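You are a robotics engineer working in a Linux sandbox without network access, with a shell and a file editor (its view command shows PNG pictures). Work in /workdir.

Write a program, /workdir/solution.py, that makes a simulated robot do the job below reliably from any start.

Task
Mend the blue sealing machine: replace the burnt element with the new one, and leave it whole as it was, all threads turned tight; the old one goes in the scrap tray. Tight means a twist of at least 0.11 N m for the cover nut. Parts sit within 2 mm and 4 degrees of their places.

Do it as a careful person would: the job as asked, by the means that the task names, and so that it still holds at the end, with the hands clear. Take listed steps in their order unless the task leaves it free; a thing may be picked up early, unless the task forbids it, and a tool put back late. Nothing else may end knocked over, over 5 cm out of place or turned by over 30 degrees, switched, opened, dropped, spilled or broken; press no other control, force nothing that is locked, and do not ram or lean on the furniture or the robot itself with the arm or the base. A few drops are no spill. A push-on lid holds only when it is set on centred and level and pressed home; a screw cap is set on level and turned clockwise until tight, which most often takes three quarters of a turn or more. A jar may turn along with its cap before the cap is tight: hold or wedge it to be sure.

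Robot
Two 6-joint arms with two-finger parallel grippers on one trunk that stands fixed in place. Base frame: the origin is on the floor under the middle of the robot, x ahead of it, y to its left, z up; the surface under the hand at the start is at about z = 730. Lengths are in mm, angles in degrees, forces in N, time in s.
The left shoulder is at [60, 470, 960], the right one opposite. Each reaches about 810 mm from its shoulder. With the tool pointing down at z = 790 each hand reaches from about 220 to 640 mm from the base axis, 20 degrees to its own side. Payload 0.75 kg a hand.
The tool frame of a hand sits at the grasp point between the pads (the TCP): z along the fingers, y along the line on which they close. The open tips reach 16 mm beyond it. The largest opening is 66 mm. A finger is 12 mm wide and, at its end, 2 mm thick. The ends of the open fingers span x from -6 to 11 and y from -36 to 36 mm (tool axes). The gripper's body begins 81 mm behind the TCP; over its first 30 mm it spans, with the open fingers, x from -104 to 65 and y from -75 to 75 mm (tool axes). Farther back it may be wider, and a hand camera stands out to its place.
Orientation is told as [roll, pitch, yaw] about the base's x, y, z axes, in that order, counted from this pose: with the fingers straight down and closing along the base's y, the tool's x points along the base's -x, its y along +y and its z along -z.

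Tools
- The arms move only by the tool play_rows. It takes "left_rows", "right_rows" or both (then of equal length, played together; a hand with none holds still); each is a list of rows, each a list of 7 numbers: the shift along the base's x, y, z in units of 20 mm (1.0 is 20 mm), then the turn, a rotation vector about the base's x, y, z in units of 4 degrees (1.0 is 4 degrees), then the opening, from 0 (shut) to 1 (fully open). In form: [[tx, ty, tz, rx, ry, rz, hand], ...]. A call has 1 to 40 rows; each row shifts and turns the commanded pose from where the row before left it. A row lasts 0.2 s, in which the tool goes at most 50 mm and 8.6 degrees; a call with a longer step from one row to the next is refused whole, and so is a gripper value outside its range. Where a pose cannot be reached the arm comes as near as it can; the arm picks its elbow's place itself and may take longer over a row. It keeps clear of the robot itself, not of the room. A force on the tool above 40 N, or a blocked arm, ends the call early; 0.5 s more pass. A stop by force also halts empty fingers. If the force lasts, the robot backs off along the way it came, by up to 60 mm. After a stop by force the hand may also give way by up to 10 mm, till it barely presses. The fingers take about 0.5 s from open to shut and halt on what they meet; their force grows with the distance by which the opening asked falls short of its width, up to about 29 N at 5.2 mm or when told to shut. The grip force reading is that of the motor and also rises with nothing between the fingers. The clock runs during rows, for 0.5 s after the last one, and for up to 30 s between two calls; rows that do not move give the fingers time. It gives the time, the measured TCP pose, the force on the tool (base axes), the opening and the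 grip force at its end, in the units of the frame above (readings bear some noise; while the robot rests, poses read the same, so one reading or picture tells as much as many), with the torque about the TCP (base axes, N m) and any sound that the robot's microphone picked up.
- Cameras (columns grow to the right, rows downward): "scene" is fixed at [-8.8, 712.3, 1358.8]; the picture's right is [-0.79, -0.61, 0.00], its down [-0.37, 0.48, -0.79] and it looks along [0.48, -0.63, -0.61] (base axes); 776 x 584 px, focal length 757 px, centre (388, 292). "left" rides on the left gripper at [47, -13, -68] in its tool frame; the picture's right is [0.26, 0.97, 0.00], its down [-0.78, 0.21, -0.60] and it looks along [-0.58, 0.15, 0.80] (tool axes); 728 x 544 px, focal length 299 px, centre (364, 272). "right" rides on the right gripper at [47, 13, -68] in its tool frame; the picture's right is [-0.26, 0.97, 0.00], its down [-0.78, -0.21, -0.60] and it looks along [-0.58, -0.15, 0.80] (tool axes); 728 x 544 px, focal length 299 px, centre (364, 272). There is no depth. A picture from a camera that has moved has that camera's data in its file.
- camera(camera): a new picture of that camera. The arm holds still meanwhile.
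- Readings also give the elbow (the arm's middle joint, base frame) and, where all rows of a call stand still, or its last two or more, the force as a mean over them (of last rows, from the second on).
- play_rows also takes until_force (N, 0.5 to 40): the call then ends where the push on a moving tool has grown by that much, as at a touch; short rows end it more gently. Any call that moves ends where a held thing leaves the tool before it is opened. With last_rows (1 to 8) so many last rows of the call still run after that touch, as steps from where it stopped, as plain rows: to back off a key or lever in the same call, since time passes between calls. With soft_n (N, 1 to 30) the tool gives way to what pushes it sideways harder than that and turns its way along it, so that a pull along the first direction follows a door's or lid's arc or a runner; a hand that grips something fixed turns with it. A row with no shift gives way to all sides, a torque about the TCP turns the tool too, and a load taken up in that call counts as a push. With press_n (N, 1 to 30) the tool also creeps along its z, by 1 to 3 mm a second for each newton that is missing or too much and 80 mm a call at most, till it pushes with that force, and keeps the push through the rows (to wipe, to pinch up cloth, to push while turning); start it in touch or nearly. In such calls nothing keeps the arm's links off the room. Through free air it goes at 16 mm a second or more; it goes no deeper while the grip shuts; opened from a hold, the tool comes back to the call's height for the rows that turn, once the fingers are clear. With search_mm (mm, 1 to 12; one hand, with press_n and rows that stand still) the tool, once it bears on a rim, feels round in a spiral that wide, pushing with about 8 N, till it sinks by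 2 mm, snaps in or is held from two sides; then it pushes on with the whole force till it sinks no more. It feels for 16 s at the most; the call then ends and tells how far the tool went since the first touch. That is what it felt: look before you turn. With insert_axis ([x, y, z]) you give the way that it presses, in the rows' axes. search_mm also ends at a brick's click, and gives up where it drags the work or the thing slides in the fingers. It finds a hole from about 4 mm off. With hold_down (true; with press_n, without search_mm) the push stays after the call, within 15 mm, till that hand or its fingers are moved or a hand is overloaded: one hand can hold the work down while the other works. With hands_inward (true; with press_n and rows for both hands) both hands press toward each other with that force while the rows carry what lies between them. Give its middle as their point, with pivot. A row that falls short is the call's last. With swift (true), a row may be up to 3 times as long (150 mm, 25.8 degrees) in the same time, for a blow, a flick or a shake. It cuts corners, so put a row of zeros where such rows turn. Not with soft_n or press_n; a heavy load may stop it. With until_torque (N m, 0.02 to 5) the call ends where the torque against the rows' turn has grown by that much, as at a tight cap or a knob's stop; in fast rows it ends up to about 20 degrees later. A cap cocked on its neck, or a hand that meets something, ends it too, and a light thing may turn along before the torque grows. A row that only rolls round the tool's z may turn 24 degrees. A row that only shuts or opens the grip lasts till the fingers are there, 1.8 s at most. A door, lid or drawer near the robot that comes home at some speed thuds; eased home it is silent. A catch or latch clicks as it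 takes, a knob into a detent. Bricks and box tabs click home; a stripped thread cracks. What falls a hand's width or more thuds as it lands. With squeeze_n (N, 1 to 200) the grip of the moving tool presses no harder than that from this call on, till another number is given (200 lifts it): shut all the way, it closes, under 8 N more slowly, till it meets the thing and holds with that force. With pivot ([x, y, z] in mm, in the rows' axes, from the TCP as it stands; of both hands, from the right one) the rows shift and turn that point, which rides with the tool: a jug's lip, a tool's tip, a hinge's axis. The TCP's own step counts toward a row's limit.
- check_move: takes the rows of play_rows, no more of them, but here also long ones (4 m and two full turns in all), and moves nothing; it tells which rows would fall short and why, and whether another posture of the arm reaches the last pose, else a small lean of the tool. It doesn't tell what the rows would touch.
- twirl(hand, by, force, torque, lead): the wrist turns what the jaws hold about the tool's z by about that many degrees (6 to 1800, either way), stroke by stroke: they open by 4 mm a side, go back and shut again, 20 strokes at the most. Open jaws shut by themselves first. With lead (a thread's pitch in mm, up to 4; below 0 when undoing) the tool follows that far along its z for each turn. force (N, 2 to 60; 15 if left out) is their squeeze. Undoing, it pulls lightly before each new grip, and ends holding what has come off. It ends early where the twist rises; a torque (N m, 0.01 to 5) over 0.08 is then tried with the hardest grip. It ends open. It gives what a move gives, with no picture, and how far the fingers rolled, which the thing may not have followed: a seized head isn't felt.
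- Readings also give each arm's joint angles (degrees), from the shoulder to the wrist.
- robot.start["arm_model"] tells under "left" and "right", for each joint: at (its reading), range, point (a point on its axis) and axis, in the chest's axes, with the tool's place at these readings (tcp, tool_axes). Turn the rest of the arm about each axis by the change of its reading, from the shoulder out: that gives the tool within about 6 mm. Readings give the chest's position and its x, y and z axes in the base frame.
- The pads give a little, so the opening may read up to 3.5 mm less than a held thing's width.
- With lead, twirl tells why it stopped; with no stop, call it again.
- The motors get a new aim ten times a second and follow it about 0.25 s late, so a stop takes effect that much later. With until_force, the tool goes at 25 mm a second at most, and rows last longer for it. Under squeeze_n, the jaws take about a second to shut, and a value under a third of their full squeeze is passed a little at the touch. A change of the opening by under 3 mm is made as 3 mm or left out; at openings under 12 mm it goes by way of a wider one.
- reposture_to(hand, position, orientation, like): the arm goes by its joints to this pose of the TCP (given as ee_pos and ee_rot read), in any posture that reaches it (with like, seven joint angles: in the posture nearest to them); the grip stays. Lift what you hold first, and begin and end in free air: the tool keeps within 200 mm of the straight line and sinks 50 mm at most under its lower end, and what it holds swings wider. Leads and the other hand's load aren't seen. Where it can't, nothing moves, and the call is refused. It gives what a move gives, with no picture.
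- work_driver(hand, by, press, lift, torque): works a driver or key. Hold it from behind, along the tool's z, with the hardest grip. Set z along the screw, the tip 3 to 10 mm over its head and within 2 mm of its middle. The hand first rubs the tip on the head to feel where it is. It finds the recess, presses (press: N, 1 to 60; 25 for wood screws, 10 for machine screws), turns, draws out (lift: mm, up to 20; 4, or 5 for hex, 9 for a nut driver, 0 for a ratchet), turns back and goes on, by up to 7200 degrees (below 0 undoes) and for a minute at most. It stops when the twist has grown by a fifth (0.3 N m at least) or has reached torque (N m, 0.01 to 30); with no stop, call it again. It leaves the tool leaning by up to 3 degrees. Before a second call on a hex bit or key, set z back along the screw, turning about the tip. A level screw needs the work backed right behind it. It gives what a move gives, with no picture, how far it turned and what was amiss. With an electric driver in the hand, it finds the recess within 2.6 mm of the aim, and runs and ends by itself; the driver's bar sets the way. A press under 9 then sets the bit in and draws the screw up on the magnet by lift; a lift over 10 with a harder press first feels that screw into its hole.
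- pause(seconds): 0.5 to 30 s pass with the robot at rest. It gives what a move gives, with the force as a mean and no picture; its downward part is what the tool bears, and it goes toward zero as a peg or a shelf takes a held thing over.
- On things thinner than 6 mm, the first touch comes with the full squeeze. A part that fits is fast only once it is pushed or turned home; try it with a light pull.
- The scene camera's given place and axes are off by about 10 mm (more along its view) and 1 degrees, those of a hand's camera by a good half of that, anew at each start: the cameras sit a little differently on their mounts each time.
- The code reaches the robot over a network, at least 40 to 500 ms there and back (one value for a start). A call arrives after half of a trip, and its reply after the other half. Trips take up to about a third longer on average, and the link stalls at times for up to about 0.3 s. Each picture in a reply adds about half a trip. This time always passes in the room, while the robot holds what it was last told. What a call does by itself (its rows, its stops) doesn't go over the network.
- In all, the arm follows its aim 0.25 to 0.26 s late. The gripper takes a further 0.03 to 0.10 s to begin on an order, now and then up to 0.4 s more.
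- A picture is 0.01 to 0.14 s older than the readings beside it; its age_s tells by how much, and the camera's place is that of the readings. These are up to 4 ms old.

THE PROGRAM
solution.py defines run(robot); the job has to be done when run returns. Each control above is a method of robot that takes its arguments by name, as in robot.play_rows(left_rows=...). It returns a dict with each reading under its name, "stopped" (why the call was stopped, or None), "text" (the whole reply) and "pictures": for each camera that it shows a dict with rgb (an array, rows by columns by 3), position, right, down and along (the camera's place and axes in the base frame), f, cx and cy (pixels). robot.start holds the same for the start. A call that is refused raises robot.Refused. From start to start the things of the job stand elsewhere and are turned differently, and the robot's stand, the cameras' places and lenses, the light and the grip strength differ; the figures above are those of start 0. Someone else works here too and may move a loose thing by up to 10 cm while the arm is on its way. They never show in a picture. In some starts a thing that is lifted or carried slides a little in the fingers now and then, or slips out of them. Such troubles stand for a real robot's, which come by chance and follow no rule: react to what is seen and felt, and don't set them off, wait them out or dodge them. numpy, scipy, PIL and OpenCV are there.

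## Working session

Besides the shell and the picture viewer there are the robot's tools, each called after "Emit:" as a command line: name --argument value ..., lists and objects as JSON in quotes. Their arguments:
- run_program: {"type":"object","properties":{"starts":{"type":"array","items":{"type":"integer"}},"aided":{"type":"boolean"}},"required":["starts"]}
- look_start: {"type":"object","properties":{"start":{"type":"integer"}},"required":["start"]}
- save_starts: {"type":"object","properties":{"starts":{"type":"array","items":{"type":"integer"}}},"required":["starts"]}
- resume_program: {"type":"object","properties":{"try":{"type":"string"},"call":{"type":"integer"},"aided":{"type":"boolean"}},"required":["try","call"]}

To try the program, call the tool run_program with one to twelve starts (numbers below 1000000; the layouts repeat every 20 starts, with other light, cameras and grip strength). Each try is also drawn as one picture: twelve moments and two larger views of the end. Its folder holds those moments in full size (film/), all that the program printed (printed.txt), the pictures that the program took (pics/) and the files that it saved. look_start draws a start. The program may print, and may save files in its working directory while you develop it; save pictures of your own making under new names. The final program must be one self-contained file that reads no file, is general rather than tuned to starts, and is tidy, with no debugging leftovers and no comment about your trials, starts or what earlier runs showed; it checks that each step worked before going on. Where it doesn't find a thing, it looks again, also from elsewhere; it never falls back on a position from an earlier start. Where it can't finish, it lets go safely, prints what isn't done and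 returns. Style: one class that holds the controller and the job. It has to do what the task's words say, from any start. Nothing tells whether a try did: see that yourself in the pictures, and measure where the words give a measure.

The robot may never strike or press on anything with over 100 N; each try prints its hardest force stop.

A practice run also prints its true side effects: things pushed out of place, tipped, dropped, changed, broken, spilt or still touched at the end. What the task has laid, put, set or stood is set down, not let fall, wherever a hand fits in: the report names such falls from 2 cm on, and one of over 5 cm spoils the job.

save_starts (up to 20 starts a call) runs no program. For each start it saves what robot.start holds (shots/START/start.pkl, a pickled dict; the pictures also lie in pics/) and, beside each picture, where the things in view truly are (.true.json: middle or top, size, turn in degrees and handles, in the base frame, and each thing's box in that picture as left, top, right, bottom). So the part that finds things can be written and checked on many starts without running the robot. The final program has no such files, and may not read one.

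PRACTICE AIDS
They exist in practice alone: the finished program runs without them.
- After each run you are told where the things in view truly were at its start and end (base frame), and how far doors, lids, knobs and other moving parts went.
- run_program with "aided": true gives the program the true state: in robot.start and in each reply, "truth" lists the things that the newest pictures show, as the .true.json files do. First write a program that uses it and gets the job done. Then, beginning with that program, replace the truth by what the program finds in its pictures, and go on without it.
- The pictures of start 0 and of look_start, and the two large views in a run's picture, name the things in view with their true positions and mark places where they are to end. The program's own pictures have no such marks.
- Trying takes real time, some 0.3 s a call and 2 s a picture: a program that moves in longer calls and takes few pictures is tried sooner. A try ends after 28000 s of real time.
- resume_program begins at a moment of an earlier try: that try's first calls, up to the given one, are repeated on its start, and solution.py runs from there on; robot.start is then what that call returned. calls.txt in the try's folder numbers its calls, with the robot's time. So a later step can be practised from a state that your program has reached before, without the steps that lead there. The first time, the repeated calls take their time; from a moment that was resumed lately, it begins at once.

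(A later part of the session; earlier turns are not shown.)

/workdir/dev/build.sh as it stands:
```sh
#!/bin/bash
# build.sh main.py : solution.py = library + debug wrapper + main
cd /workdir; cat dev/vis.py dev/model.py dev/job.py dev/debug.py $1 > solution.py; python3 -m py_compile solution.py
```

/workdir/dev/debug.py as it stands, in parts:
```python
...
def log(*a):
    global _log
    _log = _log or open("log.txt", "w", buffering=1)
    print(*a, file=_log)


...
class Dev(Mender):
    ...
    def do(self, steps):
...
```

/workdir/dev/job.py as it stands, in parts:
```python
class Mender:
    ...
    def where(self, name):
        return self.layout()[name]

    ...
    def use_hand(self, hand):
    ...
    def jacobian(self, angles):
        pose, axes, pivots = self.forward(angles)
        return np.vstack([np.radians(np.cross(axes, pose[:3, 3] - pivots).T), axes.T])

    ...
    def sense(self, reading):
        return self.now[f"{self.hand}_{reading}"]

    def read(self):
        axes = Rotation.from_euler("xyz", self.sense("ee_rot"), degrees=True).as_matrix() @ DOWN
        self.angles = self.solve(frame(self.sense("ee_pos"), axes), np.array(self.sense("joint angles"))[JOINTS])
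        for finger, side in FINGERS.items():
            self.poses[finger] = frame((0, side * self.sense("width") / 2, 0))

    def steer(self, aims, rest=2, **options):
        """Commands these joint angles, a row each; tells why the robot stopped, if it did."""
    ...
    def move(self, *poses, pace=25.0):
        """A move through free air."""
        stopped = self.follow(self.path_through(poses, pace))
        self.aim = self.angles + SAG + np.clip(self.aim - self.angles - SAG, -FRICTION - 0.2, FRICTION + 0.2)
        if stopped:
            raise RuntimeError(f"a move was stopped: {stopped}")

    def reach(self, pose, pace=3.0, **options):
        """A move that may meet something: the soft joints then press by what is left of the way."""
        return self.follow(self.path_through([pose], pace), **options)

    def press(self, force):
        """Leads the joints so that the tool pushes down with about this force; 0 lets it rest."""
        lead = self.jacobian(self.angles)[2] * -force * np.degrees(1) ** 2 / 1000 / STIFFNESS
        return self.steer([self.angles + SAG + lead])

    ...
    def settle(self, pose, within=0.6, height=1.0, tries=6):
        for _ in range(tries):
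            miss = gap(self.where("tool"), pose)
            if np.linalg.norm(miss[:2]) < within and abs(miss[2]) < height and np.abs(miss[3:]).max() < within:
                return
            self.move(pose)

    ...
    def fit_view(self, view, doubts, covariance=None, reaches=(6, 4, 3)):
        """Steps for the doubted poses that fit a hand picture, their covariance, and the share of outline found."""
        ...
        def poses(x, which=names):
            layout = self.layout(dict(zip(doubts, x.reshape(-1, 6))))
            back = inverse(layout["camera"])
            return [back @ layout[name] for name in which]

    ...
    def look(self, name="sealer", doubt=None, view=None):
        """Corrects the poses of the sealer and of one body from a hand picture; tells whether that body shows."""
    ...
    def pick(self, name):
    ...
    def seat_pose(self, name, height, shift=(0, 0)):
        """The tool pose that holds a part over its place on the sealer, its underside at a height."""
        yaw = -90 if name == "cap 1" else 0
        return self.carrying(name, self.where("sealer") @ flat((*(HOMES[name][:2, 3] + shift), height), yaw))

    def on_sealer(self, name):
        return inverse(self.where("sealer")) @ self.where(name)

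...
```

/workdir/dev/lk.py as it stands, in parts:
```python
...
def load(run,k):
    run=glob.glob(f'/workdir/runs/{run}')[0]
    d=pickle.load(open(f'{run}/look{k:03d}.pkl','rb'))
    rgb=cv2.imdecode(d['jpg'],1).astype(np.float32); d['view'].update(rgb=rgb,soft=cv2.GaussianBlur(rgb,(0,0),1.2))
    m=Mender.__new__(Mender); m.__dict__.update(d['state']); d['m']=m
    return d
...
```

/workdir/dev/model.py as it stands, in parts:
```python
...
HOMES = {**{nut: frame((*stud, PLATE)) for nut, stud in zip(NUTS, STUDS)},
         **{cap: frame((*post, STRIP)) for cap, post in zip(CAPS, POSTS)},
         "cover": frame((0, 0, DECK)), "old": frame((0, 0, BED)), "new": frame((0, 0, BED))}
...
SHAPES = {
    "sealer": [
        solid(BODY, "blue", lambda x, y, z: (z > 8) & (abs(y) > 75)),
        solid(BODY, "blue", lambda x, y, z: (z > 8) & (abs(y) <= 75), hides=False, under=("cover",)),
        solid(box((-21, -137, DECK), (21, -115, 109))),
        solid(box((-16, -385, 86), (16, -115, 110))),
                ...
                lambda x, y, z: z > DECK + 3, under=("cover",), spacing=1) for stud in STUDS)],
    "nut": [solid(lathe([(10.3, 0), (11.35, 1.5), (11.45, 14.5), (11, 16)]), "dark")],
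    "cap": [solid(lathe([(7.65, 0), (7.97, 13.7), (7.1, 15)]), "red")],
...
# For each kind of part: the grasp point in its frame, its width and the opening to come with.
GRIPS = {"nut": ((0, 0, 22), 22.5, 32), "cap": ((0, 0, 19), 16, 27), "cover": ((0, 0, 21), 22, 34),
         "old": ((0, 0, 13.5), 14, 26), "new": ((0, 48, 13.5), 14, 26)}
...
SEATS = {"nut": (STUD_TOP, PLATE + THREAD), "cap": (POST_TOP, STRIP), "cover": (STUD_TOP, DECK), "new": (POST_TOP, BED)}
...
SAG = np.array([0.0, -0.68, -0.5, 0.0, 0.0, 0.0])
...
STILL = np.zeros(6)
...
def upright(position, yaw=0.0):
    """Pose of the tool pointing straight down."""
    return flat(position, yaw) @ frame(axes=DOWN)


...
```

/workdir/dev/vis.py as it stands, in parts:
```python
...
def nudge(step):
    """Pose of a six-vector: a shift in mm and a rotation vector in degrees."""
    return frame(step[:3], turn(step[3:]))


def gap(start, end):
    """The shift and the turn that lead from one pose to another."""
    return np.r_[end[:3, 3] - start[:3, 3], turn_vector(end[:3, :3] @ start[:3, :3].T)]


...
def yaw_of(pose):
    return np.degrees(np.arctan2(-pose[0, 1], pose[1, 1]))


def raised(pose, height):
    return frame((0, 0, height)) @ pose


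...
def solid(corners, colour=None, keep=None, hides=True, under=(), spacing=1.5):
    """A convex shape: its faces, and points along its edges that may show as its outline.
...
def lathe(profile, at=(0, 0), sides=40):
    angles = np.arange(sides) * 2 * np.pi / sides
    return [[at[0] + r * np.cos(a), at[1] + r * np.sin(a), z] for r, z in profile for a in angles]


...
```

View /tmp/a.png

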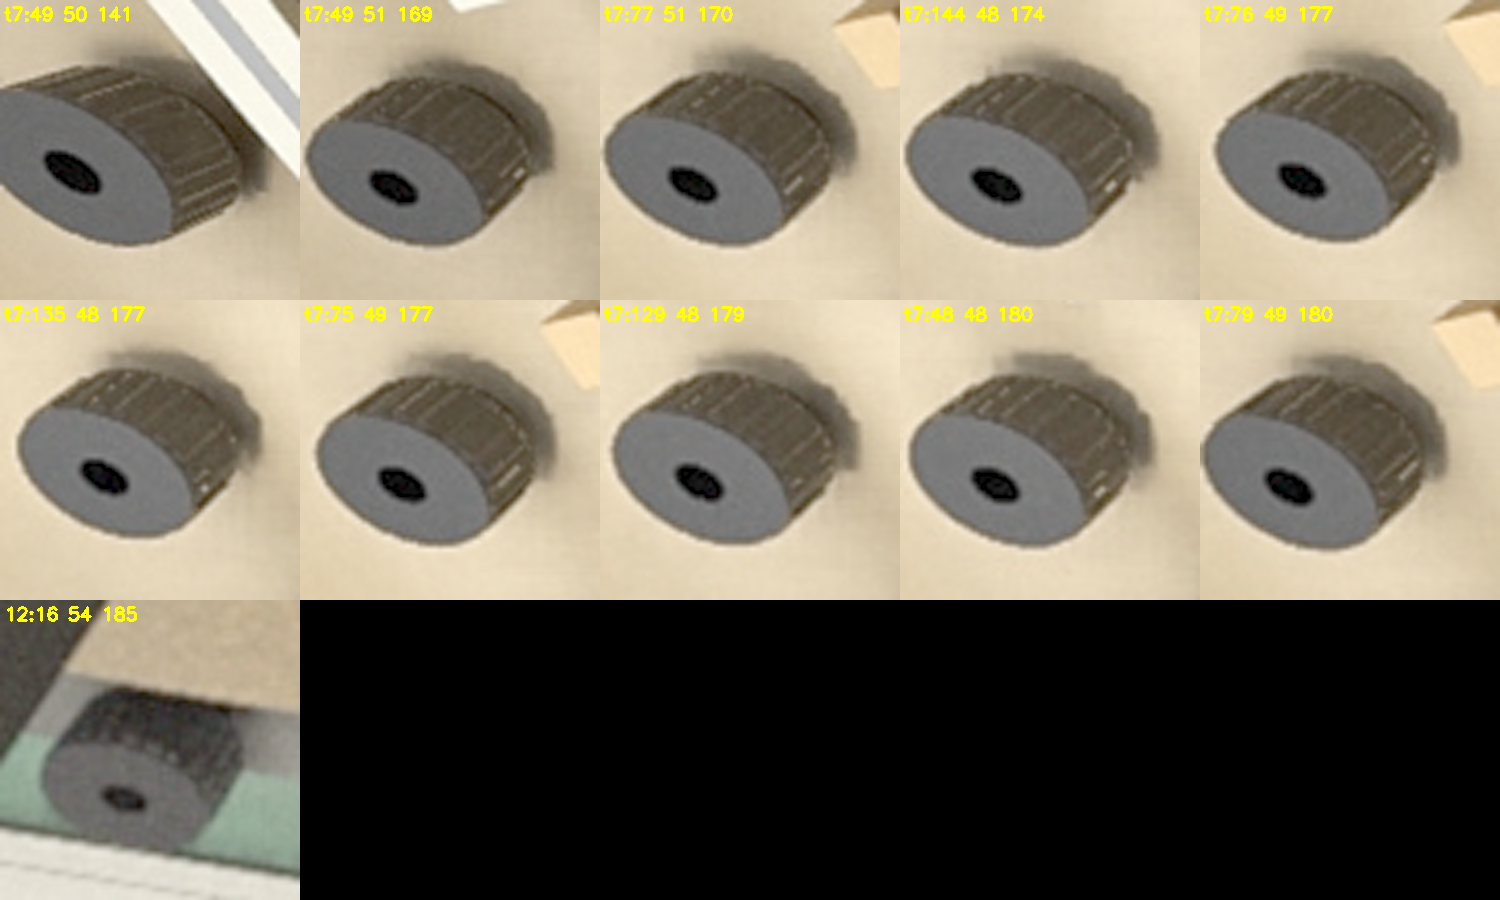

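```bash
cd /workdir; cat > /tmp/t.py <<'E'
exec(open('/workdir/dev/lk.py').read().split("if __name__")[0])
def refit(run,k,name,doubt,z=None):
    d=load(run,k); m=d['m']
    if z is not None: m.poses[name]=m.poses[name].copy(); m.poses[name][2,3]=z
    before=m.poses[name]
    steps,_,sh=m.fit_view(d['view'],{name:doubt}); m.poses[name]=before@nudge(steps[name])
    steps,_,sh=m.fit_view(d['view'],{name:doubt}); p=m.poses[name]@nudge(steps[name])
    return np.r_[p[:3,3],sh[name]]
for zb,rb,rt in ((1.5,11.35,11.45),(3,11.3,11.3),(3.5,11.3,11.3),(4,11.3,11.3),(3,11.1,11.1),(4,11.1,11.1)):
    SHAPES['nut']=[solid(lathe([(rb-.4,zb-.2),(rb,zb+.3),(rt,15.3),(rt-.4,16)]),'dark'),solid(lathe([(3.1,15.9),(3.1,16)],sides=20),'dark',hides=False,spacing=1)]
    print(zb,rb,rt)
    for run,k in (('017_start7',28),('017_start7',30),('016_start7',28),('016_start7',29),('016_start7',31)):
        print('  ',run,k,refit(run,k,'nut 0',(2,1,2,0,0,0),22 if run[:3]=='017' else 18))
    for run,k in (('017_start7',25),('017_start7',26),('017_start7',27)):
        print('  on stud',run,k,refit(run,k,'nut 0',(1,1,2,0,0,0)))
E
python3 /tmp/t.py
```

```text
1.5 11.35 11.45
   017_start7 28 [-0.52 -0.89 26.02  0.73]
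   017_start7 30 [ 1.91 -0.2  22.89  0.6 ]
   016_start7 28 [-5.42 -0.84 22.21  0.78]
   016_start7 29 [-5.47 -0.98 22.25  0.78]
   016_start7 31 [-5.43 -0.95 22.19  0.76]
  on stud 017_start7 25 [-27.65  41.72  64.87   0.64]
  on stud 017_start7 26 [-27.39  41.77  64.93   0.68]
  on stud 017_start7 27 [-27.95  42.16  65.95   0.69]
3 11.3 11.3
   017_start7 28 [ 0.95 -0.43 23.95  0.8 ]
   017_start7 30 [ 1.59 -0.25 23.09  0.63]
   016_start7 28 [-3.7  -0.39 20.15  0.77]
   016_start7 29 [-3.67 -0.42 20.03  0.79]
   016_start7 31 [-3.64 -0.4  19.99  0.77]
  on stud 017_start7 25 [-27.9   41.79  65.63   0.72]
  on stud 017_start7 26 [-27.7   41.86  65.65   0.69]
  on stud 017_start7 27 [-28.23  42.25  66.54   0.66]
3.5 11.3 11.3
   017_start7 28 [ 1.35 -0.3  23.44  0.81]
   017_start7 30 [ 1.68 -0.24 22.98  0.63]
   016_start7 28 [-3.17 -0.25 19.55  0.76]
   016_start7 29 [-3.14 -0.27 19.43  0.79]
   016_start7 31 [-3.12 -0.27 19.41  0.76]
  on stud 017_start7 25 [-27.93  41.8   65.68   0.72]
  on stud 017_start7 26 [-27.71  41.86  65.67   0.7 ]
  on stud 017_start7 27 [-28.11  42.22  66.41   0.66]
4 11.3 11.3
   017_start7 28 [ 1.79 -0.19 22.89  0.87]
   017_start7 30 [ 1.87 -0.19 22.73  0.68]
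   016_start7 28 [-2.59 -0.14 18.9   0.92]
   016_start7 29 [-2.61 -0.12 18.83  0.89]
   016_start7 31 [-2.61 -0.12 18.83  0.9 ]
  on stud 017_start7 25 [-28.03  41.83  65.86   0.73]
  on stud 017_start7 26 [-27.74  41.86  65.71   0.7 ]
  on stud 017_start7 27 [-28.07  42.2   66.37   0.68]
3 11.1 11.1
   017_start7 28 [ 1.63 -0.22 22.85  0.81]
   017_start7 30 [ 2.66  0.09 21.49  0.67]
   016_start7 28 [-2.98 -0.21 19.13  0.75]
   016_start7 29 [-2.93 -0.26 19.    0.71]
   016_start7 31 [-2.89 -0.22 18.94  0.71]
  on stud 017_start7 25 [-28.66  42.05  67.34   0.73]
  on stud 017_start7 26 [-28.53  42.1   67.15   0.67]
  on stud 017_start7 27 [-29.02  42.49  67.84   0.65]
4 11.1 11.1
   017_start7 28 [ 2.46  0.03 21.78  0.88]
   017_start7 30 [ 2.73  0.11 21.4   0.68]
   016_start7 28 [-1.82  0.05 17.83  0.91]
   016_start7 29 [-1.9   0.06 17.82  0.92]
   016_start7 31 [-1.88  0.07 17.8   0.91]
  on stud 017_start7 25 [-28.75  42.08  67.5    0.73]
  on stud 017_start7 26 [-28.55  42.1   67.18   0.7 ]
  on stud 017_start7 27 [-28.89  42.45  67.69   0.67]
```

```bash
cd /workdir; python3 - <<'E'
s=open('dev/model.py').read()
s=s.replace('''    "nut": [solid(lathe([(10.3, 0), (11.35, 1.5), (11.45, 14.5), (11, 16)]), "dark")],''','''    "nut": [solid(lathe([(10.75, 3.8), (11.15, 4.3), (11.15, 15.3), (10.75, 16)]), "dark"),
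            solid(lathe([(3.1, 15.9), (3.1, 16)], sides=20), "dark", hides=False, spacing=1)],''')
s=s.replace('"nut": ((0, 0, 22), 22.5, 32)','"nut": ((2, 0, 22), 22.5, 32)')
open('dev/model.py','w').write(s)
E
cat > dev/m4.py <<'E'
class X(Dev):
    def trial(m):
        name="nut 0"
        m.pick(name)
        log("hand",m.poses[name][:3,3])
        entry,seat=SEATS["nut"]
        m.move(m.seat_pose(name,entry+12)); m.look(name); log("hand",m.poses[name][:3,3])
        rng=np.random.default_rng(0)
        for k in range(50):
            shift=rng.normal(0,0.6,2)*(k>9)
            m.move(m.seat_pose(name,entry+3,shift))
            hover=gap(HOMES[name],m.on_sealer(name))[:3]
            m.reach(m.seat_pose(name,entry-(6 if k<30 else 11),shift),pace=2)
            log("PECK",k,"aim",shift,"hover",hover,"land",gap(HOMES[name],m.on_sealer(name))[:3],m.sense("contact_force"))
            if k>=20 and k<30:
                m.press(12); log("   PECK pressed",gap(HOMES[name],m.on_sealer(name))[:3],m.sense("contact_force"))
            m.press(0); m.lag=STILL
            m.move(raised(m.where("tool"),entry+4-m.on_sealer(name)[2,3]),pace=4)
        m.look(name); log("hand",m.poses[name][:3,3])
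def run(robot):
    m=X(robot,'013_start7/unscrew_nut0')
    m.do([("trial",)])
E
dev/build.sh dev/m4.py
```

```text
(no output)
```

Emit:
resume_program --try "013_start7" --call 123

```text
start 7: the program ran to its end; ended at 630 s after 228 calls; force stops 0; side effects: seal nut a is still touched; picture: runs/018_start7/film.png
truly, at the start (base frame, mm): new element middle [315.0, -50.0, 756.0], turned -90.0 degrees; non-stick cover middle [430.0, -160.0, 803.0], turned -90.0 degrees; terminal cap middle [430.0, -72.0, 815.0], turned -90.0 degrees; terminal cap middle [430.0, -248.0, 815.0], turned -90.0 degrees; cover nut middle [402.0, -118.0, 807.0], turned -90.0 degrees; cover nut middle [458.0, -202.0, 807.0], turned -90.0 degrees; burnt element middle [430.0, -160.0, 805.0], turned -90.0 degrees; scrap tray top [310.0, -330.0, 744.0], turned -90.0 degrees; sealing machine arm middle [430.0, -412.0, 843.0], turned to 178.0 degrees (shut 0.0, open 178.0); blue sealing machine middle [426.0, -160.0, 794.0], turned -90.0 degrees; sealer repair work board middle [355.0, -180.0, 742.0], turned -90.0 degrees; scrap tray middle [310.0, -330.0, 751.0], turned -90.0 degrees; sealer repair leaflet middle [673.0, -128.0, 863.0], turned -95.0 degrees
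truly, at the end (base frame, mm): new element middle [315.0, -50.0, 756.0], turned -90.0 degrees; non-stick cover middle [425.0, -161.0, 803.0], turned -87.0 degrees; terminal cap middle [420.0, -73.0, 815.0], turned -87.0 degrees; terminal cap middle [429.0, -249.0, 815.0], turned -87.0 degrees; cover nut middle [399.0, -117.0, 823.0], turned 33.0 degrees; cover nut middle [454.0, -201.0, 807.0], turned -87.0 degrees; burnt element middle [424.0, -161.0, 805.0], turned -87.0 degrees; scrap tray top [310.0, -330.0, 744.0], turned -90.0 degrees; blue sealing machine middle [420.0, -161.0, 794.0], turned -87.0 degrees; sealer repair work board middle [355.0, -180.0, 742.0], turned -90.0 degrees; scrap tray middle [310.0, -330.0, 751.0], turned -90.0 degrees; sealer repair leaflet middle [673.0, -128.0, 863.0], turned -95.0 degrees; sealing machine arm middle [436.0, -413.0, 843.0], turned to 178.0 degrees (shut 0.0, open 178.0); kitchen scale tare button middle [514.0, 445.0, 779.0], slid to -0.0 (shut 0.0, open 2.0); marker pen middle [510.0, 630.0, 769.0], turned -172.0 degrees; kitchen scale middle [600.0, 500.0, 769.0], turned -90.0 degrees
truly, parts that move: sealing machine arm turns from 0 (shut) to 178 (open) degrees: 178 at the start, 178 to 178 on the way, 178 at the end; kitchen scale tare button slides from 0 (shut) to 2 (open) mm: -0 at the start, -0 to -0 on the way, -0 at the end
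```

```bash
cd /workdir; grep -E "PECK|hand|FAIL|Error|^   \[|^look" runs/018_start7/log.txt | cut -c1-200
```

```text
look 24 [126] board:0.00[-0.02  0.2   0.11] sealer:0.95[0.63 0.21 0.31] len=453
look 25 [128] board:0.00[0.17 0.1  0.21] sealer:0.78[-0.33 -0.09  0.18] len=248
look 26 [132] board:0.00[-0.05  0.12  0.31] sealer:0.74[-0.05  0.19 -0.03] len=221
look 27 [136] board:0.00[0.27 0.1  0.31] sealer:0.71[-0.51 -0.41 -0.5 ] len=190
hand [ 0.4  0.  20.1]
look 28 [140] board:0.00[0.16 0.17 0.17] sealer:0.74[0.25 0.07 0.53] nut 0:0.83[0.3  0.08 0.13] len=206
hand [ 0.1   0.08 19.97]
PECK 0 aim [ 0. -0.] hover [ 1.72  0.3  18.01] land [0.16 0.25 7.63] [1.7, 0.6, 3.2]
PECK 1 aim [0. 0.] hover [ 0.12  0.58 19.36] land [ 1.62  1.39 11.35] [0.8, 3.8, 10.3]
PECK 2 aim [-0.  0.] hover [ 1.15  1.44 16.78] land [ 1.67  1.   11.76] [0.6, 0.2, 7.0]
PECK 3 aim [0. 0.] hover [ 0.83 -1.15 17.32] land [ 1.09  1.11 11.07] [-2.8, -3.8, 7.0]
PECK 4 aim [-0. -0.] hover [ 1.43 -0.31 16.53] land [ 2.6   1.37 12.03] [2.8, 2.1, 10.0]
PECK 5 aim [-0.  0.] hover [ 0.73 -0.9  16.54] land [ 1.39  0.55 11.55] [-0.4, -0.7, 4.4]
PECK 6 aim [-0. -0.] hover [ 2.4   0.54 17.02] land [ 1.14  0.73 11.14] [-0.3, -0.5, 5.1]
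PECK 7 aim [-0. -0.] hover [ 1.03  0.55 16.65] land [ 3.45  2.04 12.33] [3.2, 2.9, 8.2]
PECK 8 aim [-0. -0.] hover [ 2.41  1.83 16.85] land [-0.13 -0.34  8.92] [1.5, 2.8, 1.8]
PECK 9 aim [0. 0.] hover [ 1.65 -1.68 18.21] land [ 2.26  0.09 12.25] [1.1, 1.0, 10.8]
PECK 10 aim [-0.08  0.82] hover [ 2.15  0.6  16.97] land [ 3.63  1.02 12.34] [3.4, 3.1, 11.3]
PECK 11 aim [-0.4   0.21] hover [ 0.53 -0.76 16.68] land [ 1.87 -0.68 12.59] [-1.2, -2.9, 8.5]
PECK 12 aim [0.54 0.06] hover [ 0.55 -0.29 16.74] land [ 1.41  2.25 12.27] [-0.4, 0.3, 9.3]
PECK 13 aim [-0.45 -0.55] hover [ 0.5   0.52 16.37] land [ 1.02 -0.4  12.12] [0.1, 0.8, 10.1]
PECK 14 aim [-0.27  0.13] hover [-0.2  -0.62 16.36] land [ 0.95 -0.17 12.34] [-2.4, -3.4, 10.3]
PECK 15 aim [-0.61 -0.13] hover [ 0.93  0.75 18.05] land [ 2.21  0.98 12.32] [2.3, 0.7, 12.0]
PECK 16 aim [-0.1   0.32] hover [ 2.3   1.39 17.36] land [ 3.49  3.4  12.17] [3.6, 3.6, 9.2]
PECK 17 aim [0.13 0.21] hover [ 1.19 -0.02 17.33] land [ 1.49  0.25 12.42] [-1.1, -2.2, 7.2]
PECK 18 aim [-0.39 -0.08] hover [-0.63  0.16 16.99] land [ 1.5   0.3  12.43] [3.5, 3.0, 9.7]
PECK 19 aim [0.47 0.9 ] hover [ 1.13  0.44 15.95] land [ 1.47  1.16 12.27] [-1.4, -2.4, 7.9]
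PECK 20 aim [-0.76  0.91] hover [ 3.21  0.97 19.2 ] land [-0.01  0.8  12.31] [1.7, 0.4, 8.0]
   PECK pressed [-0.08  0.79 12.38] [6.3, 6.6, 8.6]
PECK 21 aim [0.81 0.47] hover [ 3.21  1.03 18.99] land [ 3.14  1.29 12.03] [-0.1, 0.2, 9.9]
   PECK pressed [ 3.22  1.42 12.06] [6.0, 5.3, 10.2]
PECK 22 aim [ 0.16 -0.19] hover [ 2.71 -1.85 16.91] land [ 2.6   0.56 12.32] [0.5, -3.3, 9.7]
   PECK pressed [ 2.58  0.86 12.33] [4.5, 4.0, 10.8]
PECK 23 aim [0.87 1.18] hover [ 0.99  0.11 17.28] land [ 2.64  3.23 12.33] [-7.6, -7.7, 7.2]
   PECK pressed [ 2.68  3.44 12.36] [5.1, 3.5, 11.4]
PECK 24 aim [1.08 0.79] hover [ 3.48  1.15 16.89] land [ 3.8   1.58 12.39] [0.9, 0.8, 7.9]
   PECK pressed [ 3.83  1.67 12.36] [2.2, 2.1, 9.1]
PECK 25 aim [ 0.21 -0.72] hover [ 1.   -2.09 17.81] land [ 1.34 -0.47 12.4 ] [1.1, -1.6, 7.7]
   PECK pressed [ 1.29 -0.47 12.34] [5.1, 3.1, 7.8]
PECK 26 aim [-0.    0.39] hover [-0.12 -3.16 17.02] land [ 1.69  1.49 12.18] [-7.4, -8.2, 7.5]
   PECK pressed [ 1.65  1.63 12.23] [-0.4, -1.1, 8.2]
PECK 27 aim [-0.77  0.24] hover [ 2.    2.02 18.  ] land [ 0.91  1.66 12.34] [-2.6, -2.0, 5.6]
   PECK pressed [ 0.9   1.85 12.17] [4.0, 3.2, 9.1]
PECK 28 aim [0.26 0.42] hover [ 1.57  0.03 17.01] land [ 2.19  1.3  12.13] [-4.5, -4.9, 7.6]
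   PECK pressed [ 2.25  1.54 12.08] [0.7, -0.4, 8.0]
PECK 29 aim [-0.71 -0.4 ] hover [-0.95 -2.18 16.56] land [ 0.72  0.06 12.21] [-2.1, -2.1, 10.7]
   PECK pressed [ 0.48 -0.02 12.22] [-2.8, -5.0, 7.4]
PECK 30 aim [-0.26 -0.7 ] hover [-1.54 -0.97 15.97] land [-2.75 -0.56  6.57] [-5.3, -3.2, 13.2]
PECK 31 aim [ 1.04 -0.3 ] hover [ 0.16  0.52 17.14] land [ 3.3   2.14 12.17] [-1.4, -0.8, 12.6]
PECK 32 aim [ 0.2  -0.16] hover [ 1.38 -0.25 15.66] land [ 3.87  0.9  11.88] [2.9, 0.9, 14.6]
PECK 33 aim [0.95 0.79] hover [ 2.5   2.53 18.68] land [ 4.49  2.5  11.9 ] [-5.0, -6.9, 12.0]
PECK 34 aim [ 0.38 -1.32] hover [ 0.18 -0.8  16.94] land [ 1.85  1.5  11.57] [-0.6, 0.5, 14.0]
PECK 35 aim [0.03 0.41] hover [ 0.6  -1.93 18.02] land [ 2.73  1.61 11.71] [-1.2, -0.9, 14.8]
PECK 36 aim [ 0.6  -0.37] hover [ 2.09  1.76 17.63] land [ 2.26  2.15 11.97] [-2.7, -1.5, 10.7]
PECK 37 aim [ 1.09 -0.79] hover [ 3.55  0.09 16.69] land [ 2.58 -0.29 11.51] [-4.5, -4.8, 11.7]
PECK 38 aim [-0.4   0.56] hover [-1.02 -0.34 17.18] land [ 2.37  2.63 11.72] [-6.7, -8.5, 13.2]
PECK 39 aim [0.03 1.2 ] hover [ 1.02  2.13 18.16] land [ 0.53  2.66 11.87] [-0.6, -0.6, 12.6]
PECK 40 aim [ 0.11 -0.38] hover [-0.86 -0.55 16.84] land [-0.83 -0.   10.48] [-6.5, -4.3, 14.6]
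PECK 41 aim [-0.23 -0.65] hover [ 0.42 -1.42 17.3 ] land [ 3.51  1.45 11.69] [-2.6, -2.4, 15.8]
PECK 42 aim [-0.77  0.38] hover [ 0.03 -1.54 15.04] land [ 0.84  1.46 11.73] [-4.9, -7.0, 12.9]
PECK 43 aim [0.35 0.78] hover [ 1.    0.68 15.81] land [ 2.95  3.37 11.62] [-0.8, -1.8, 11.5]
PECK 44 aim [-0.45  1.01] hover [ 2.23  3.19 18.65] land [ 1.71  3.2  11.53] [3.0, 2.8, 12.1]
PECK 45 aim [-0.17  0.94] hover [-2.39  1.21 16.59] land [ 1.31  3.31 11.48] [-4.5, -2.1, 13.4]
PECK 46 aim [-0.26 -0.44] hover [-0.97 -0.64 17.34] land [ 1.85  0.87 11.71] [-0.5, -1.3, 12.0]
PECK 47 aim [0.15 0.62] hover [ 0.37  0.55 17.65] land [ 1.4   1.14 11.74] [-6.3, -6.8, 12.4]
PECK 48 aim [ 0.1  -0.35] hover [-0.4  -0.65 17.35] land [ 2.56  1.7  11.63] [-4.4, -4.6, 11.4]
PECK 49 aim [-0.8  -0.84] hover [-1.17  0.69 17.69] land [ 1.76  1.46 11.54] [-1.3, -1.7, 12.5]
look 29 [351] board:0.00[0.11 0.24 0.15] sealer:0.75[-2.27 -0.41  1.11] nut 0:0.79[-0.06 -0.03  0.55] len=192
hand [ 0.16  0.05 19.42]
```

```bash
cd /workdir; grep -A1 -E "trim" runs/016_start7/log.txt | grep -v "^--" | sed -E 's/ t=[0-9.]+//; s/F=.*lag/lag/; s/yaw=.*lag/lag/' | cut -c1-150 | sed -n 1,90p
```

```text
    trim 0 [-0.62  0.31 -6.76 -0.09  0.08  0.51] [ 0.22  0.05 -0.61] [ True False  True]
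      . [218] p=[-32.21  45.15 102.16] lag=[ 0.14  0.01  0.13  0.1  -0.28 -0.66]
    trim 1 [-0.84 -0.91 -8.3  -0.29 -0.03  0.59] [ 0.01  0.36 -0.61] [False  True  True]
      . [219] p=[-33.37  44.44 102.59] lag=[ 0.16  0.05 -0.17 -0.21 -0.17 -0.13]
    trim 2 [ 0.29 -0.17 -8.73 -0.11 -0.41 -0.33] [-0.11 -0.02  0.37] [False False False]
      . [220] p=[-35.73  43.    90.74] lag=[ 0.13  0.97 -0.17 -0.24 -0.1   0.13]
    trim 0 [-1.74  0.99 -5.23 -0.12  0.4  -0.08] [ 0.64  0.11 -0.21] [ True  True False]
      . [224] p=[-33.26  45.83  99.42] lag=[ 0.08 -0.08  0.27 -0.15 -0.27  0.33]
    trim 1 [ 1.24 -0.33 -5.55 -0.39 -0.42 -0.01] [-0.37 -0.16  0.18] [ True  True False]
      . [225] p=[-32.53  44.77  99.57] lag=[ 0.13 -0.06  0.21 -0.23 -0.48  0.06]
    trim 2 [ 0.47  0.71 -5.7  -0.11 -0.2  -0.2 ] [ 0.03 -0.24  0.2 ] [False  True False]
      . [226] p=[-32.11  45.05  99.66] lag=[ 0.13 -0.07  0.2  -0.08 -0.56  0.05]
    trim 3 [ 0.06  0.42 -5.8  -0.21 -0.11 -0.2 ] [ 0.07 -0.1   0.17] [False  True False]
      . [227] p=[-32.    45.14  99.76] lag=[ 0.12 -0.09  0.25 -0.08 -0.66  0.04]
    trim 4 [-0.04  0.32 -5.9  -0.21 -0.11 -0.2 ] [ 0.08 -0.06  0.17] [False False False]
      . [228] p=[-32.62  44.38  90.67] lag=[ 0.13  0.88  0.23 -0.06 -0.19  0.1 ]
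    trim 0 [-2.69  1.82 -6.34 -0.11  0.29  0.01] [ 1.04  0.11 -0.49] [ True  True False]
      . [232] p=[-34.09  44.97  99.92] lag=[ 0.17 -0.13  0.02  0.26 -0.12  0.15]
    trim 1 [ 0.37  0.72 -6.06 -0.48 -0.43  0.4 ] [ 0.06 -0.23 -0.42] [False  True False]
      . [233] p=[-33.01  46.19 100.02] lag=[ 0.19 -0.22  0.25  0.02 -0.12  0.14]
    trim 2 [-0.67 -0.54 -6.15 -0.79 -0.13  0.4 ] [ 0.05  0.24 -0.43] [False  True False]
      . [234] p=[-33.31  45.9   99.61] lag=[ 0.2  -0.16  0.04  0.02  0.24  0.16]
    trim 3 [-0.37 -0.24 -5.75 -0.79 -0.13  0.41] [ 0.04  0.12 -0.43] [False  True False]
      . [235] p=[-35.75  45.27  98.88] lag=[ 0.2  -0.19  0.02 -0.38  0.    0.15]
    trim 4 [ 2.05  0.48 -5.01 -0.66 -0.73  0.6 ] [-0.4  -0.49 -0.4 ] [ True  True False]
      . [236] p=[-33.97  44.85  98.72] lag=[ 0.24 -0.25  0.26 -0.3  -0.25  0.21]
    trim 5 [ 0.25  0.83 -4.85 -0.58 -0.32  0.41] [ 0.12 -0.23 -0.45] [ True  True False]
      . [237] p=[-34.35  45.16  98.73] lag=[ 0.17 -0.14  0.11  0.08 -0.33  0.17]
    trim 6 [ 0.64  0.53 -4.86 -0.68 -0.33  0.41] [-0.04 -0.24 -0.38] [False  True False]
      . [238] p=[-34.2   45.63  97.82] lag=[ 0.17 -0.18 -0.02 -0.13 -0.04  0.12]
    trim 7 [ 0.51  0.06 -3.96 -0.88 -0.13  0.42] [-0.11 -0.11 -0.37] [False  True False]
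      . [239] p=[-34.08  45.83  97.83] lag=[ 0.22 -0.19  0.19 -0.21 -0.28  0.22]
    trim 0 [ 2.53  2.26 -3.48  0.1  -0.18 -0.27] [-0.14 -0.97  0.38] [ True  True False]
      . [244] p=[-30.43  45.07  97.79] lag=[ 0.02  0.15 -0.01 -0.23  0.17  0.12]
    trim 1 [-1.37 -0.61 -3.92 -0.64  0.8  -0.45] [0.21 0.39 0.34] [ True  True False]
      . [245] p=[-30.51  45.37  97.9 ] lag=[-0.01  0.22 -0.22  0.16  0.68 -0.04]
    trim 2 [-1.28 -0.91 -4.03 -0.73  0.79 -0.36] [0.12 0.44 0.28] [ True  True False]
      . [246] p=[-32.17  44.6   97.84] lag=[ 0.01  0.2  -0.2  -0.04  0.59  0.17]
    trim 3 [ 0.36 -0.08 -3.97 -0.52  0.3  -0.37] [-0.1  -0.05  0.42] [False False False]
      . [247] p=[-33.26  42.97  90.84] lag=[ 0.01  1.17 -0.13  0.01  0.44  0.07]
    trim 0 [ 0.46  0.87 -6.06 -0.41  0.29 -0.07] [ 0.07 -0.28  0.05] [False  True False]
      . [251] p=[-32.33  43.59 100.01] lag=[-0.01 -0.01 -0.05 -0.07  0.05  0.13]
    trim 1 [-0.05  0.39 -6.15 -0.52  0.49 -0.07] [ 0.1  -0.08  0.03] [False False False]
      . [252] p=[-33.18  42.34  90.72] lag=[ 0.01  0.92  0.04 -0.05  0.31  0.21]
    trim 0 [ 0.47  3.15 -4.43  0.2   0.11 -0.08] [ 0.55 -0.77 -0.14] [ True  True False]
      . [256] p=[-31.26  46.37  98.28] lag=[ 0.16  0.19 -0.18 -0.15  0.04  0.34]
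    trim 1 [-0.27 -0.64 -4.41 -0.91  0.28  0.02] [-0.07  0.19  0.01] [False  True False]
      . [257] p=[-31.16  46.36  98.36] lag=[ 0.12  0.24 -0.25 -0.08  0.34  0.03]
    trim 2 [-0.37 -0.63 -4.5  -0.91  0.38  0.02] [-0.04  0.21 -0.01] [False  True False]
      . [258] p=[-31.21  45.87  98.76] lag=[ 0.15  0.17 -0.06 -0.08  0.19  0.06]
    trim 3 [-0.34 -0.14 -4.89 -0.71  0.28  0.02] [ 0.05  0.09 -0.05] [False False False]
      . [259] p=[-32.41  44.15  90.47] lag=[ 0.15  1.1  -0.08 -0.06  0.09  0.13]
    trim 0 [-2.18  0.5  -5.4  -0.24  0.67 -0.23] [ 0.64  0.3  -0.07] [ True  True False]
      . [264] p=[-32.43  45.01  99.28] lag=[ 0.02 -0.14  0.1  -0.14 -0.02  0.27]
    trim 1 [ 1.33  0.37 -5.41 -0.32 -0.24 -0.16] [-0.24 -0.33  0.28] [ True  True False]
      . [265] p=[-30.28  44.25  99.38] lag=[ 0.02 -0.23  0.27  0.13 -0.13 -0.06]
    trim 2 [-0.85  1.06 -5.51 -0.04  0.37 -0.44] [ 0.43 -0.07  0.25] [ True False False]
      . [266] p=[-32.13  45.09  99.67] lag=[ 0.05 -0.14  0.15 -0.15 -0.17  0.12]
    trim 3 [ 1.03  0.28 -5.8  -0.32 -0.14 -0.26] [-0.19 -0.26  0.35] [ True  True False]
      . [267] p=[-29.98  45.74  99.91] lag=[ 0.05 -0.17  0.2  -0.17  0.15  0.16]
    trim 4 [-1.1  -0.44 -6.05 -0.55  0.46 -0.54] [0.18 0.3  0.45] [ True  True False]
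      . [268] p=[-31.61  43.85 100.03] lag=[ 0.06 -0.19  0.2   0.24 -0.3   0.04]
    trim 5 [ 0.46  1.5  -6.16 -0.04 -0.02 -0.56] [ 0.21 -0.41  0.48] [ True  True False]
      . [269] p=[-31.84  45.08 100.27] lag=[ 0.04 -0.22  0.29  0.05 -0.6   0.05]
    trim 6 [ 0.73  0.28 -6.4  -0.33 -0.14 -0.46] [-0.12 -0.2   0.52] [ True  True  True]
      . [270] p=[-30.51  45.59 100.53] lag=[ 0.02 -0.2   0.25 -0.07 -0.48  0.39]
    trim 7 [-0.58 -0.27 -6.66 -0.43  0.25 -0.15] [0.09 0.17 0.11] [False  True False]
      . [271] p=[-30.29  45.78 100.74] lag=[ 0.07 -0.19  0.22 -0.09 -0.2   0.07]
    trim 0 [-1.38  0.61 -5.49 -0.32  0.76  0.19] [ 0.47  0.13 -0.41] [ True  True False]
      . [276] p=[-31.31  42.46  99.47] lag=[ 0.   -0.09  0.19  0.4   0.18  0.13]
    trim 1 [-1.08  0.59 -5.6  -0.32  0.66  0.18] [ 0.39  0.07 -0.37] [ True False False]
      . [277] p=[-32.93  44.08  99.75] lag=[-0.04 -0.08  0.2   0.08  0.01 -0.04]
    trim 2 [ 0.58 -0.97 -5.88 -0.7   0.24  0.57] [-0.35  0.1  -0.41] [ True False False]
      . [278] p=[-31.98  43.12  99.81] lag=[ 0.04 -0.08  0.17 -0.06  0.07  0.18]
    trim 3 [-0.4  -0.04 -5.94 -0.51  0.45  0.37] [ 0.09  0.08 -0.42] [False False False]
      . [279] p=[-34.04  41.55  92.36] lag=[ 0.04  1.09  0.16 -0.08 -0.11  0.12]
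    trim 0 [-1.24  1.99 -5.43 -0.03  0.17 -0.24] [ 0.72 -0.2  -0.08] [ True  True False]
      . [283] p=[-32.9   45.02  99.39] lag=[ 0.15  0.16 -0.04  0.11 -0.19  0.01]
    trim 1 [ 0.19 -0.27 -5.52 -0.61 -0.15  0.05] [-0.1   0.02 -0.  ] [False False False]
      . [284] p=[-33.42  44.15  91.6 ] lag=[ 0.22  1.18  0.06 -0.06  0.07  0.11]
    trim 0 [-3.27  0.53 -5.81 -0.33  0.56  0.07] [ 0.91  0.5  -0.51] [ True  True  True]
      . [288] p=[-34.73  44.65  99.75] lag=[ 0.23 -0.15  0.11 -0.2  -0.21  0.12]
    trim 1 [ 0.92 -0.04 -5.88 -0.61 -0.65 -0.16] [-0.23 -0.17  0.27] [ True  True False]
      . [289] p=[-33.23  44.65 100.09] lag=[ 0.18 -0.22  0.31 -0.1  -0.32  0.21]
    trim 2 [-0.57 -0.08 -6.23 -0.53 -0.24 -0.46] [0.12 0.13 0.4 ] [ True  True False]
      . [290] p=[-34.94  44.65  99.94] lag=[ 0.17 -0.18  0.13 -0.1  -0.23  0.04]
    trim 3 [ 1.13 -0.03 -6.07 -0.51 -0.64 -0.27] [-0.28 -0.21  0.4 ] [ True  True False]
      . [291] p=[-33.14  44.33  99.78] lag=[ 0.23 -0.17  0.12 -0.15 -0.08  0.15]
    trim 4 [-0.68  0.23 -5.91 -0.53 -0.14 -0.45] [0.21 0.08 0.35] [ True False False]
      . [292] p=[-33.09  45.23  99.6 ] lag=[ 0.19 -0.25  0.25  0.14 -0.06  0.18]
```

```bash
cd /workdir; cat > dev/m4.py <<'E'
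class X(Dev):
    def say(m,tag=""): pass
    def trial(m):
        m.use_hand("right")
        m.move(upright((400,-120,900)))
        for j,step,n in ((4,0.06,16),(3,0.08,16),(0,0.05,16),(2,0.08,16),(1,0.12,16)):
            m.steer([m.angles+SAG]); J=m.jacobian(m.angles)[:3,j]; p0=np.array(m.sense("ee_pos")); a0=m.aim.copy(); q0=np.array(m.sense("joint angles"))
            line=[];off=[]
            for k in list(range(0,n))+list(range(n,-4,-1)):
                m.steer([a0+np.eye(6)[j]*step*k],rest=1)
                d=np.array(m.sense("ee_pos"))-p0
                line.append(f"{step*k:.2f}:{d@J/(J@J):.2f}"); off.append(np.linalg.norm(d-J*(d@J)/(J@J)))
            log(j,"mm/deg",np.linalg.norm(J)," ".join(line)); log("   off",np.array(off).round(1))
def run(robot):
    m=X(robot)
    m.do([("trial",)])
E
dev/build.sh dev/m4.py
```

```text
(no output)
```

Emit:
run_program --starts '[7]'

```text
start 7: the program ran to its end; ended at 208 s after 186 calls; force stops 0; side effects: none; picture: runs/019_start7/film.png
truly, at the start (base frame, mm): new element middle [315.0, -50.0, 756.0], turned -90.0 degrees; non-stick cover middle [430.0, -160.0, 803.0], turned -90.0 degrees; terminal cap middle [430.0, -72.0, 815.0], turned -90.0 degrees; terminal cap middle [430.0, -248.0, 815.0], turned -90.0 degrees; cover nut middle [402.0, -118.0, 807.0], turned -90.0 degrees; cover nut middle [458.0, -202.0, 807.0], turned -90.0 degrees; burnt element middle [430.0, -160.0, 805.0], turned -90.0 degrees; scrap tray top [310.0, -330.0, 744.0], turned -90.0 degrees; sealing machine arm middle [430.0, -412.0, 843.0], turned to 178.0 degrees (shut 0.0, open 178.0); blue sealing machine middle [426.0, -160.0, 794.0], turned -90.0 degrees; sealer repair work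 board middle [355.0, -180.0, 742.0], turned -90.0 degrees; scrap tray middle [310.0, -330.0, 751.0], turned -90.0 degrees; sealer repair leaflet middle [673.0, -128.0, 863.0], turned -95.0 degrees
truly, at the end (base frame, mm): new element middle [315.0, -50.0, 756.0], turned -90.0 degrees; non-stick cover middle [430.0, -160.0, 803.0], turned -90.0 degrees; terminal cap middle [430.0, -72.0, 815.0], turned -90.0 degrees; terminal cap middle [430.0, -248.0, 815.0], turned -90.0 degrees; cover nut middle [402.0, -118.0, 807.0], turned -90.0 degrees; cover nut middle [458.0, -202.0, 807.0], turned -90.0 degrees; burnt element middle [430.0, -160.0, 805.0], turned -90.0 degrees; scrap tray top [310.0, -330.0, 744.0], turned -90.0 degrees; blue sealing machine middle [426.0, -160.0, 794.0], turned -90.0 degrees; sealer repair work board middle [355.0, -180.0, 742.0], turned -90.0 degrees; scrap tray middle [310.0, -330.0, 751.0], turned -90.0 degrees; sealer repair leaflet middle [673.0, -128.0, 863.0], turned -95.0 degrees; sealing machine arm middle [430.0, -412.0, 843.0], turned to 178.0 degrees (shut 0.0, open 178.0)
truly, parts that move: sealing machine arm turns from 0 (shut) to 178 (open) degrees: 178 at the start, 178 to 178 on the way, 178 at the end
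```

```bash
cd /workdir; cat runs/019_start7/log.txt | cut -c1-600
```

```text
== step trial
4 mm/deg 3.4859277576166194 0.00:-0.00 0.06:-0.00 0.12:0.02 0.18:0.02 0.24:0.02 0.30:0.02 0.36:0.47 0.42:0.47 0.48:0.51 0.54:0.59 0.60:0.55 0.66:0.53 0.72:0.69 0.78:0.67 0.84:0.65 0.90:0.85 0.96:0.85 0.90:0.81 0.84:0.81 0.78:0.77 0.72:0.73 0.66:0.79 0.60:0.72 0.54:0.68 0.48:0.75 0.42:0.34 0.36:0.22 0.30:0.22 0.24:0.12 0.18:0.12 0.12:0.14 0.06:0.02 0.00:0.02 -0.06:-0.37 -0.12:-0.33 -0.18:-0.31
   off [0.1 0.2 0.3 0.3 0.4 0.5 0.3 0.3 0.5 0.5 0.4 0.4 0.4 0.4 0.4 0.4 0.3 0.3 0.3 0.6 0.5 1.5 1.5 1.4 1.3 1.2 1.2 1.3 1.5 1.6 1.6 1.7 1.7 2.2 2.3 2.4]
3 mm/deg 3.324634774207846 0.00:0.00 0.08:0.02 0.16:0.06 0.24:0.06 0.32:0.06 0.40:0.66 0.48:0.66 0.56:0.66 0.64:0.66 0.72:0.68 0.80:0.68 0.88:0.98 0.96:0.98 1.04:1.00 1.12:1.00 1.20:1.38 1.28:1.38 1.20:1.38 1.12:1.38 1.04:1.38 0.96:1.36 0.88:0.98 0.80:1.00 0.72:0.98 0.64:0.98 0.56:0.96 0.48:0.96 0.40:0.91 0.32:0.32 0.24:0.34 0.16:0.34 0.08:0.34 0.00:0.32 -0.08:0.32 -0.16:0.30 -0.24:0.30
   off [0.  0.1 0.5 0.5 0.7 1.  1.1 1.2 1.3 1.4 1.5 1.1 1.1 1.1 1.2 1.7 1.7 1.8 1.8 1.9 1.9 2.1 2.  1.9 1.8 1.8 1.8 1.5 1.6 1.6 1.7 1.8 1.8 1.9 2.  2. ]
0 mm/deg 8.527340261820216 0.00:0.01 0.05:0.01 0.10:0.01 0.15:0.01 0.20:0.02 0.25:0.02 0.30:0.02 0.35:0.03 0.40:0.06 0.45:0.08 0.50:0.09 0.55:0.18 0.60:0.19 0.65:0.27 0.70:0.34 0.75:0.41 0.80:0.43 0.75:0.45 0.70:0.46 0.65:0.47 0.60:0.48 0.55:0.48 0.50:0.48 0.45:0.48 0.40:0.49 0.35:0.48 0.30:0.48 0.25:0.47 0.20:0.47 0.15:0.46 0.10:0.43 0.05:0.42 0.00:0.38 -0.05:0.37 -0.10:0.36 -0.15:0.34
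   off [0.2 0.3 0.4 0.5 1.2 1.3 1.4 1.5 3.6 3.4 3.3 3.1 3.1 3.2 3.2 2.9 2.9 2.9 2.8 2.8 2.9 2.9 2.9 2.9 2.8 2.8 2.8 2.9 2.8 2.8 2.7 2.7 3.3 3.4 3.5 3.5]
2 mm/deg 7.116052777116863 0.00:0.03 0.08:0.05 0.16:0.09 0.24:0.18 0.32:0.18 0.40:0.19 0.48:0.22 0.56:0.31 0.64:0.35 0.72:0.37 0.80:0.50 0.88:0.66 0.96:0.69 1.04:0.77 1.12:0.87 1.20:1.19 1.28:1.22 1.20:1.25 1.12:1.26 1.04:1.32 0.96:1.28 0.88:1.21 0.80:1.05 0.72:1.02 0.64:1.01 0.56:1.00 0.48:0.85 0.40:0.85 0.32:0.83 0.24:0.68 0.16:0.49 0.08:0.42 0.00:0.37 -0.08:0.30 -0.16:0.28 -0.24:0.28
   off [0.  0.2 0.3 0.4 0.4 0.4 0.4 0.4 0.5 0.3 0.5 0.6 0.6 0.5 0.9 1.  1.  1.  1.1 0.4 0.3 0.4 0.1 0.3 0.4 0.4 1.2 1.2 1.3 0.7 0.6 1.1 1.5 2.1 2.3 2.3]
1 mm/deg 8.633575682448798 0.00:0.01 0.12:0.08 0.24:0.19 0.36:0.22 0.48:0.57 0.60:0.58 0.72:0.59 0.84:0.98 0.96:0.99 1.08:0.99 1.20:0.99 1.32:1.01 1.44:1.28 1.56:1.33 1.68:1.47 1.80:1.70 1.92:1.93 1.80:1.93 1.68:1.92 1.56:1.94 1.44:1.96 1.32:1.96 1.20:1.92 1.08:1.91 0.96:1.88 0.84:1.86 0.72:1.89 0.60:1.87 0.48:1.69 0.36:1.66 0.24:1.62 0.12:1.57 0.00:1.52 -0.12:1.05 -0.24:1.06 -0.36:1.01
   off [0.  0.8 0.4 0.4 0.4 0.4 0.6 1.1 0.8 0.7 0.3 0.7 0.6 0.3 0.2 0.3 1.2 1.2 0.3 0.2 1.2 2.  0.9 1.2 1.  0.7 0.7 1.  0.8 0.4 0.5 0.6 0.9 1.6 1.5 0.7]
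== checkpoint trial 186 207.8
```

```bash
cd /workdir; cat > dev/m4.py <<'E'
class X(Dev):
    def trial(m):
        name="nut 0"
        m.pick(name)
        log("hand",m.poses[name][:3,3])
        entry,seat=SEATS["nut"]
        m.move(m.seat_pose(name,entry+12)); m.look(name); log("hand",m.poses[name][:3,3])
        rng=np.random.default_rng(0)
        for k in range(10):
            shift=rng.normal(0,0.8,2)
            m.settle(m.seat_pose(name,entry+2,shift),within=1.5,height=1.5,tries=2)
            hover=gap(HOMES[name],m.on_sealer(name))[:3]
            t=m.now["t"]
            m.steer([m.angles+SAG])
            m.steer([],rest=3,press_n=(8,4)[k%2],search_mm=4)
            log("PECK",k,"aim",shift,"hover",hover,"land",gap(HOMES[name],m.on_sealer(name))[:3],m.sense("contact_force"),m.now["t"]-t)
            m.robot.play_rows(right_rows=[[0,0,0,0,0,0,0]],until_force=1) if False else None
            m.resync()
            m.move(raised(m.where("tool"),entry+10-m.on_sealer(name)[2,3]),pace=4)
            m.look(name); log("hand",m.poses[name][:3,3],"sealer",m.poses["sealer"][:2,3],yaw_of(m.poses["sealer"]))
    def resync(m):
        m.aim,m.lag=m.angles+SAG+np.eye(6)[1]*0.6,np.eye(6)[1]*0.6
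def run(robot):
    m=X(robot,'013_start7/unscrew_nut0')
    m.do([("trial",)])
E
dev/build.sh dev/m4.py
```

```text
(no output)
```

Emit:
resume_program --try "013_start7" --call 123

```text
start 7: the program ran to its end; ended at 497 s after 77 calls; force stops 0; side effects: seal nut a is still touched; picture: runs/020_start7/film.png
truly, at the start (base frame, mm): new element middle [315.0, -50.0, 756.0], turned -90.0 degrees; non-stick cover middle [430.0, -160.0, 803.0], turned -90.0 degrees; terminal cap middle [430.0, -72.0, 815.0], turned -90.0 degrees; terminal cap middle [430.0, -248.0, 815.0], turned -90.0 degrees; cover nut middle [402.0, -118.0, 807.0], turned -90.0 degrees; cover nut middle [458.0, -202.0, 807.0], turned -90.0 degrees; burnt element middle [430.0, -160.0, 805.0], turned -90.0 degrees; scrap tray top [310.0, -330.0, 744.0], turned -90.0 degrees; sealing machine arm middle [430.0, -412.0, 843.0], turned to 178.0 degrees (shut 0.0, open 178.0); blue sealing machine middle [426.0, -160.0, 794.0], turned -90.0 degrees; sealer repair work board middle [355.0, -180.0, 742.0], turned -90.0 degrees; scrap tray middle [310.0, -330.0, 751.0], turned -90.0 degrees; sealer repair leaflet middle [673.0, -128.0, 863.0], turned -95.0 degrees
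truly, at the end (base frame, mm): new element middle [315.0, -50.0, 756.0], turned -90.0 degrees; non-stick cover middle [407.0, -148.0, 803.0], turned -84.0 degrees; terminal cap middle [398.0, -61.0, 815.0], turned -84.0 degrees; terminal cap middle [417.0, -236.0, 815.0], turned -84.0 degrees; cover nut middle [403.0, -132.0, 821.0], turned 34.0 degrees; cover nut middle [440.0, -187.0, 807.0], turned -84.0 degrees; burnt element middle [408.0, -148.0, 805.0], turned -84.0 degrees; scrap tray top [310.0, -330.0, 744.0], turned -90.0 degrees; blue sealing machine middle [403.0, -149.0, 794.0], turned -84.0 degrees; sealer repair work board middle [355.0, -180.0, 742.0], turned -90.0 degrees; scrap tray middle [310.0, -330.0, 751.0], turned -90.0 degrees; sealer repair leaflet middle [673.0, -128.0, 863.0], turned -95.0 degrees; sealing machine arm middle [434.0, -399.0, 843.0], turned to 178.0 degrees (shut 0.0, open 178.0); kitchen scale tare button middle [514.0, 445.0, 779.0], slid to -0.0 (shut 0.0, open 2.0); marker pen middle [510.0, 630.0, 769.0], turned -172.0 degrees; kitchen scale middle [600.0, 500.0, 769.0], turned -90.0 degrees
truly, parts that move: sealing machine arm turns from 0 (shut) to 178 (open) degrees: 178 at the start, 178 to 178 on the way, 178 at the end; kitchen scale tare button slides from 0 (shut) to 2 (open) mm: -0 at the start, -0 to -0 on the way, -0 at the end
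```

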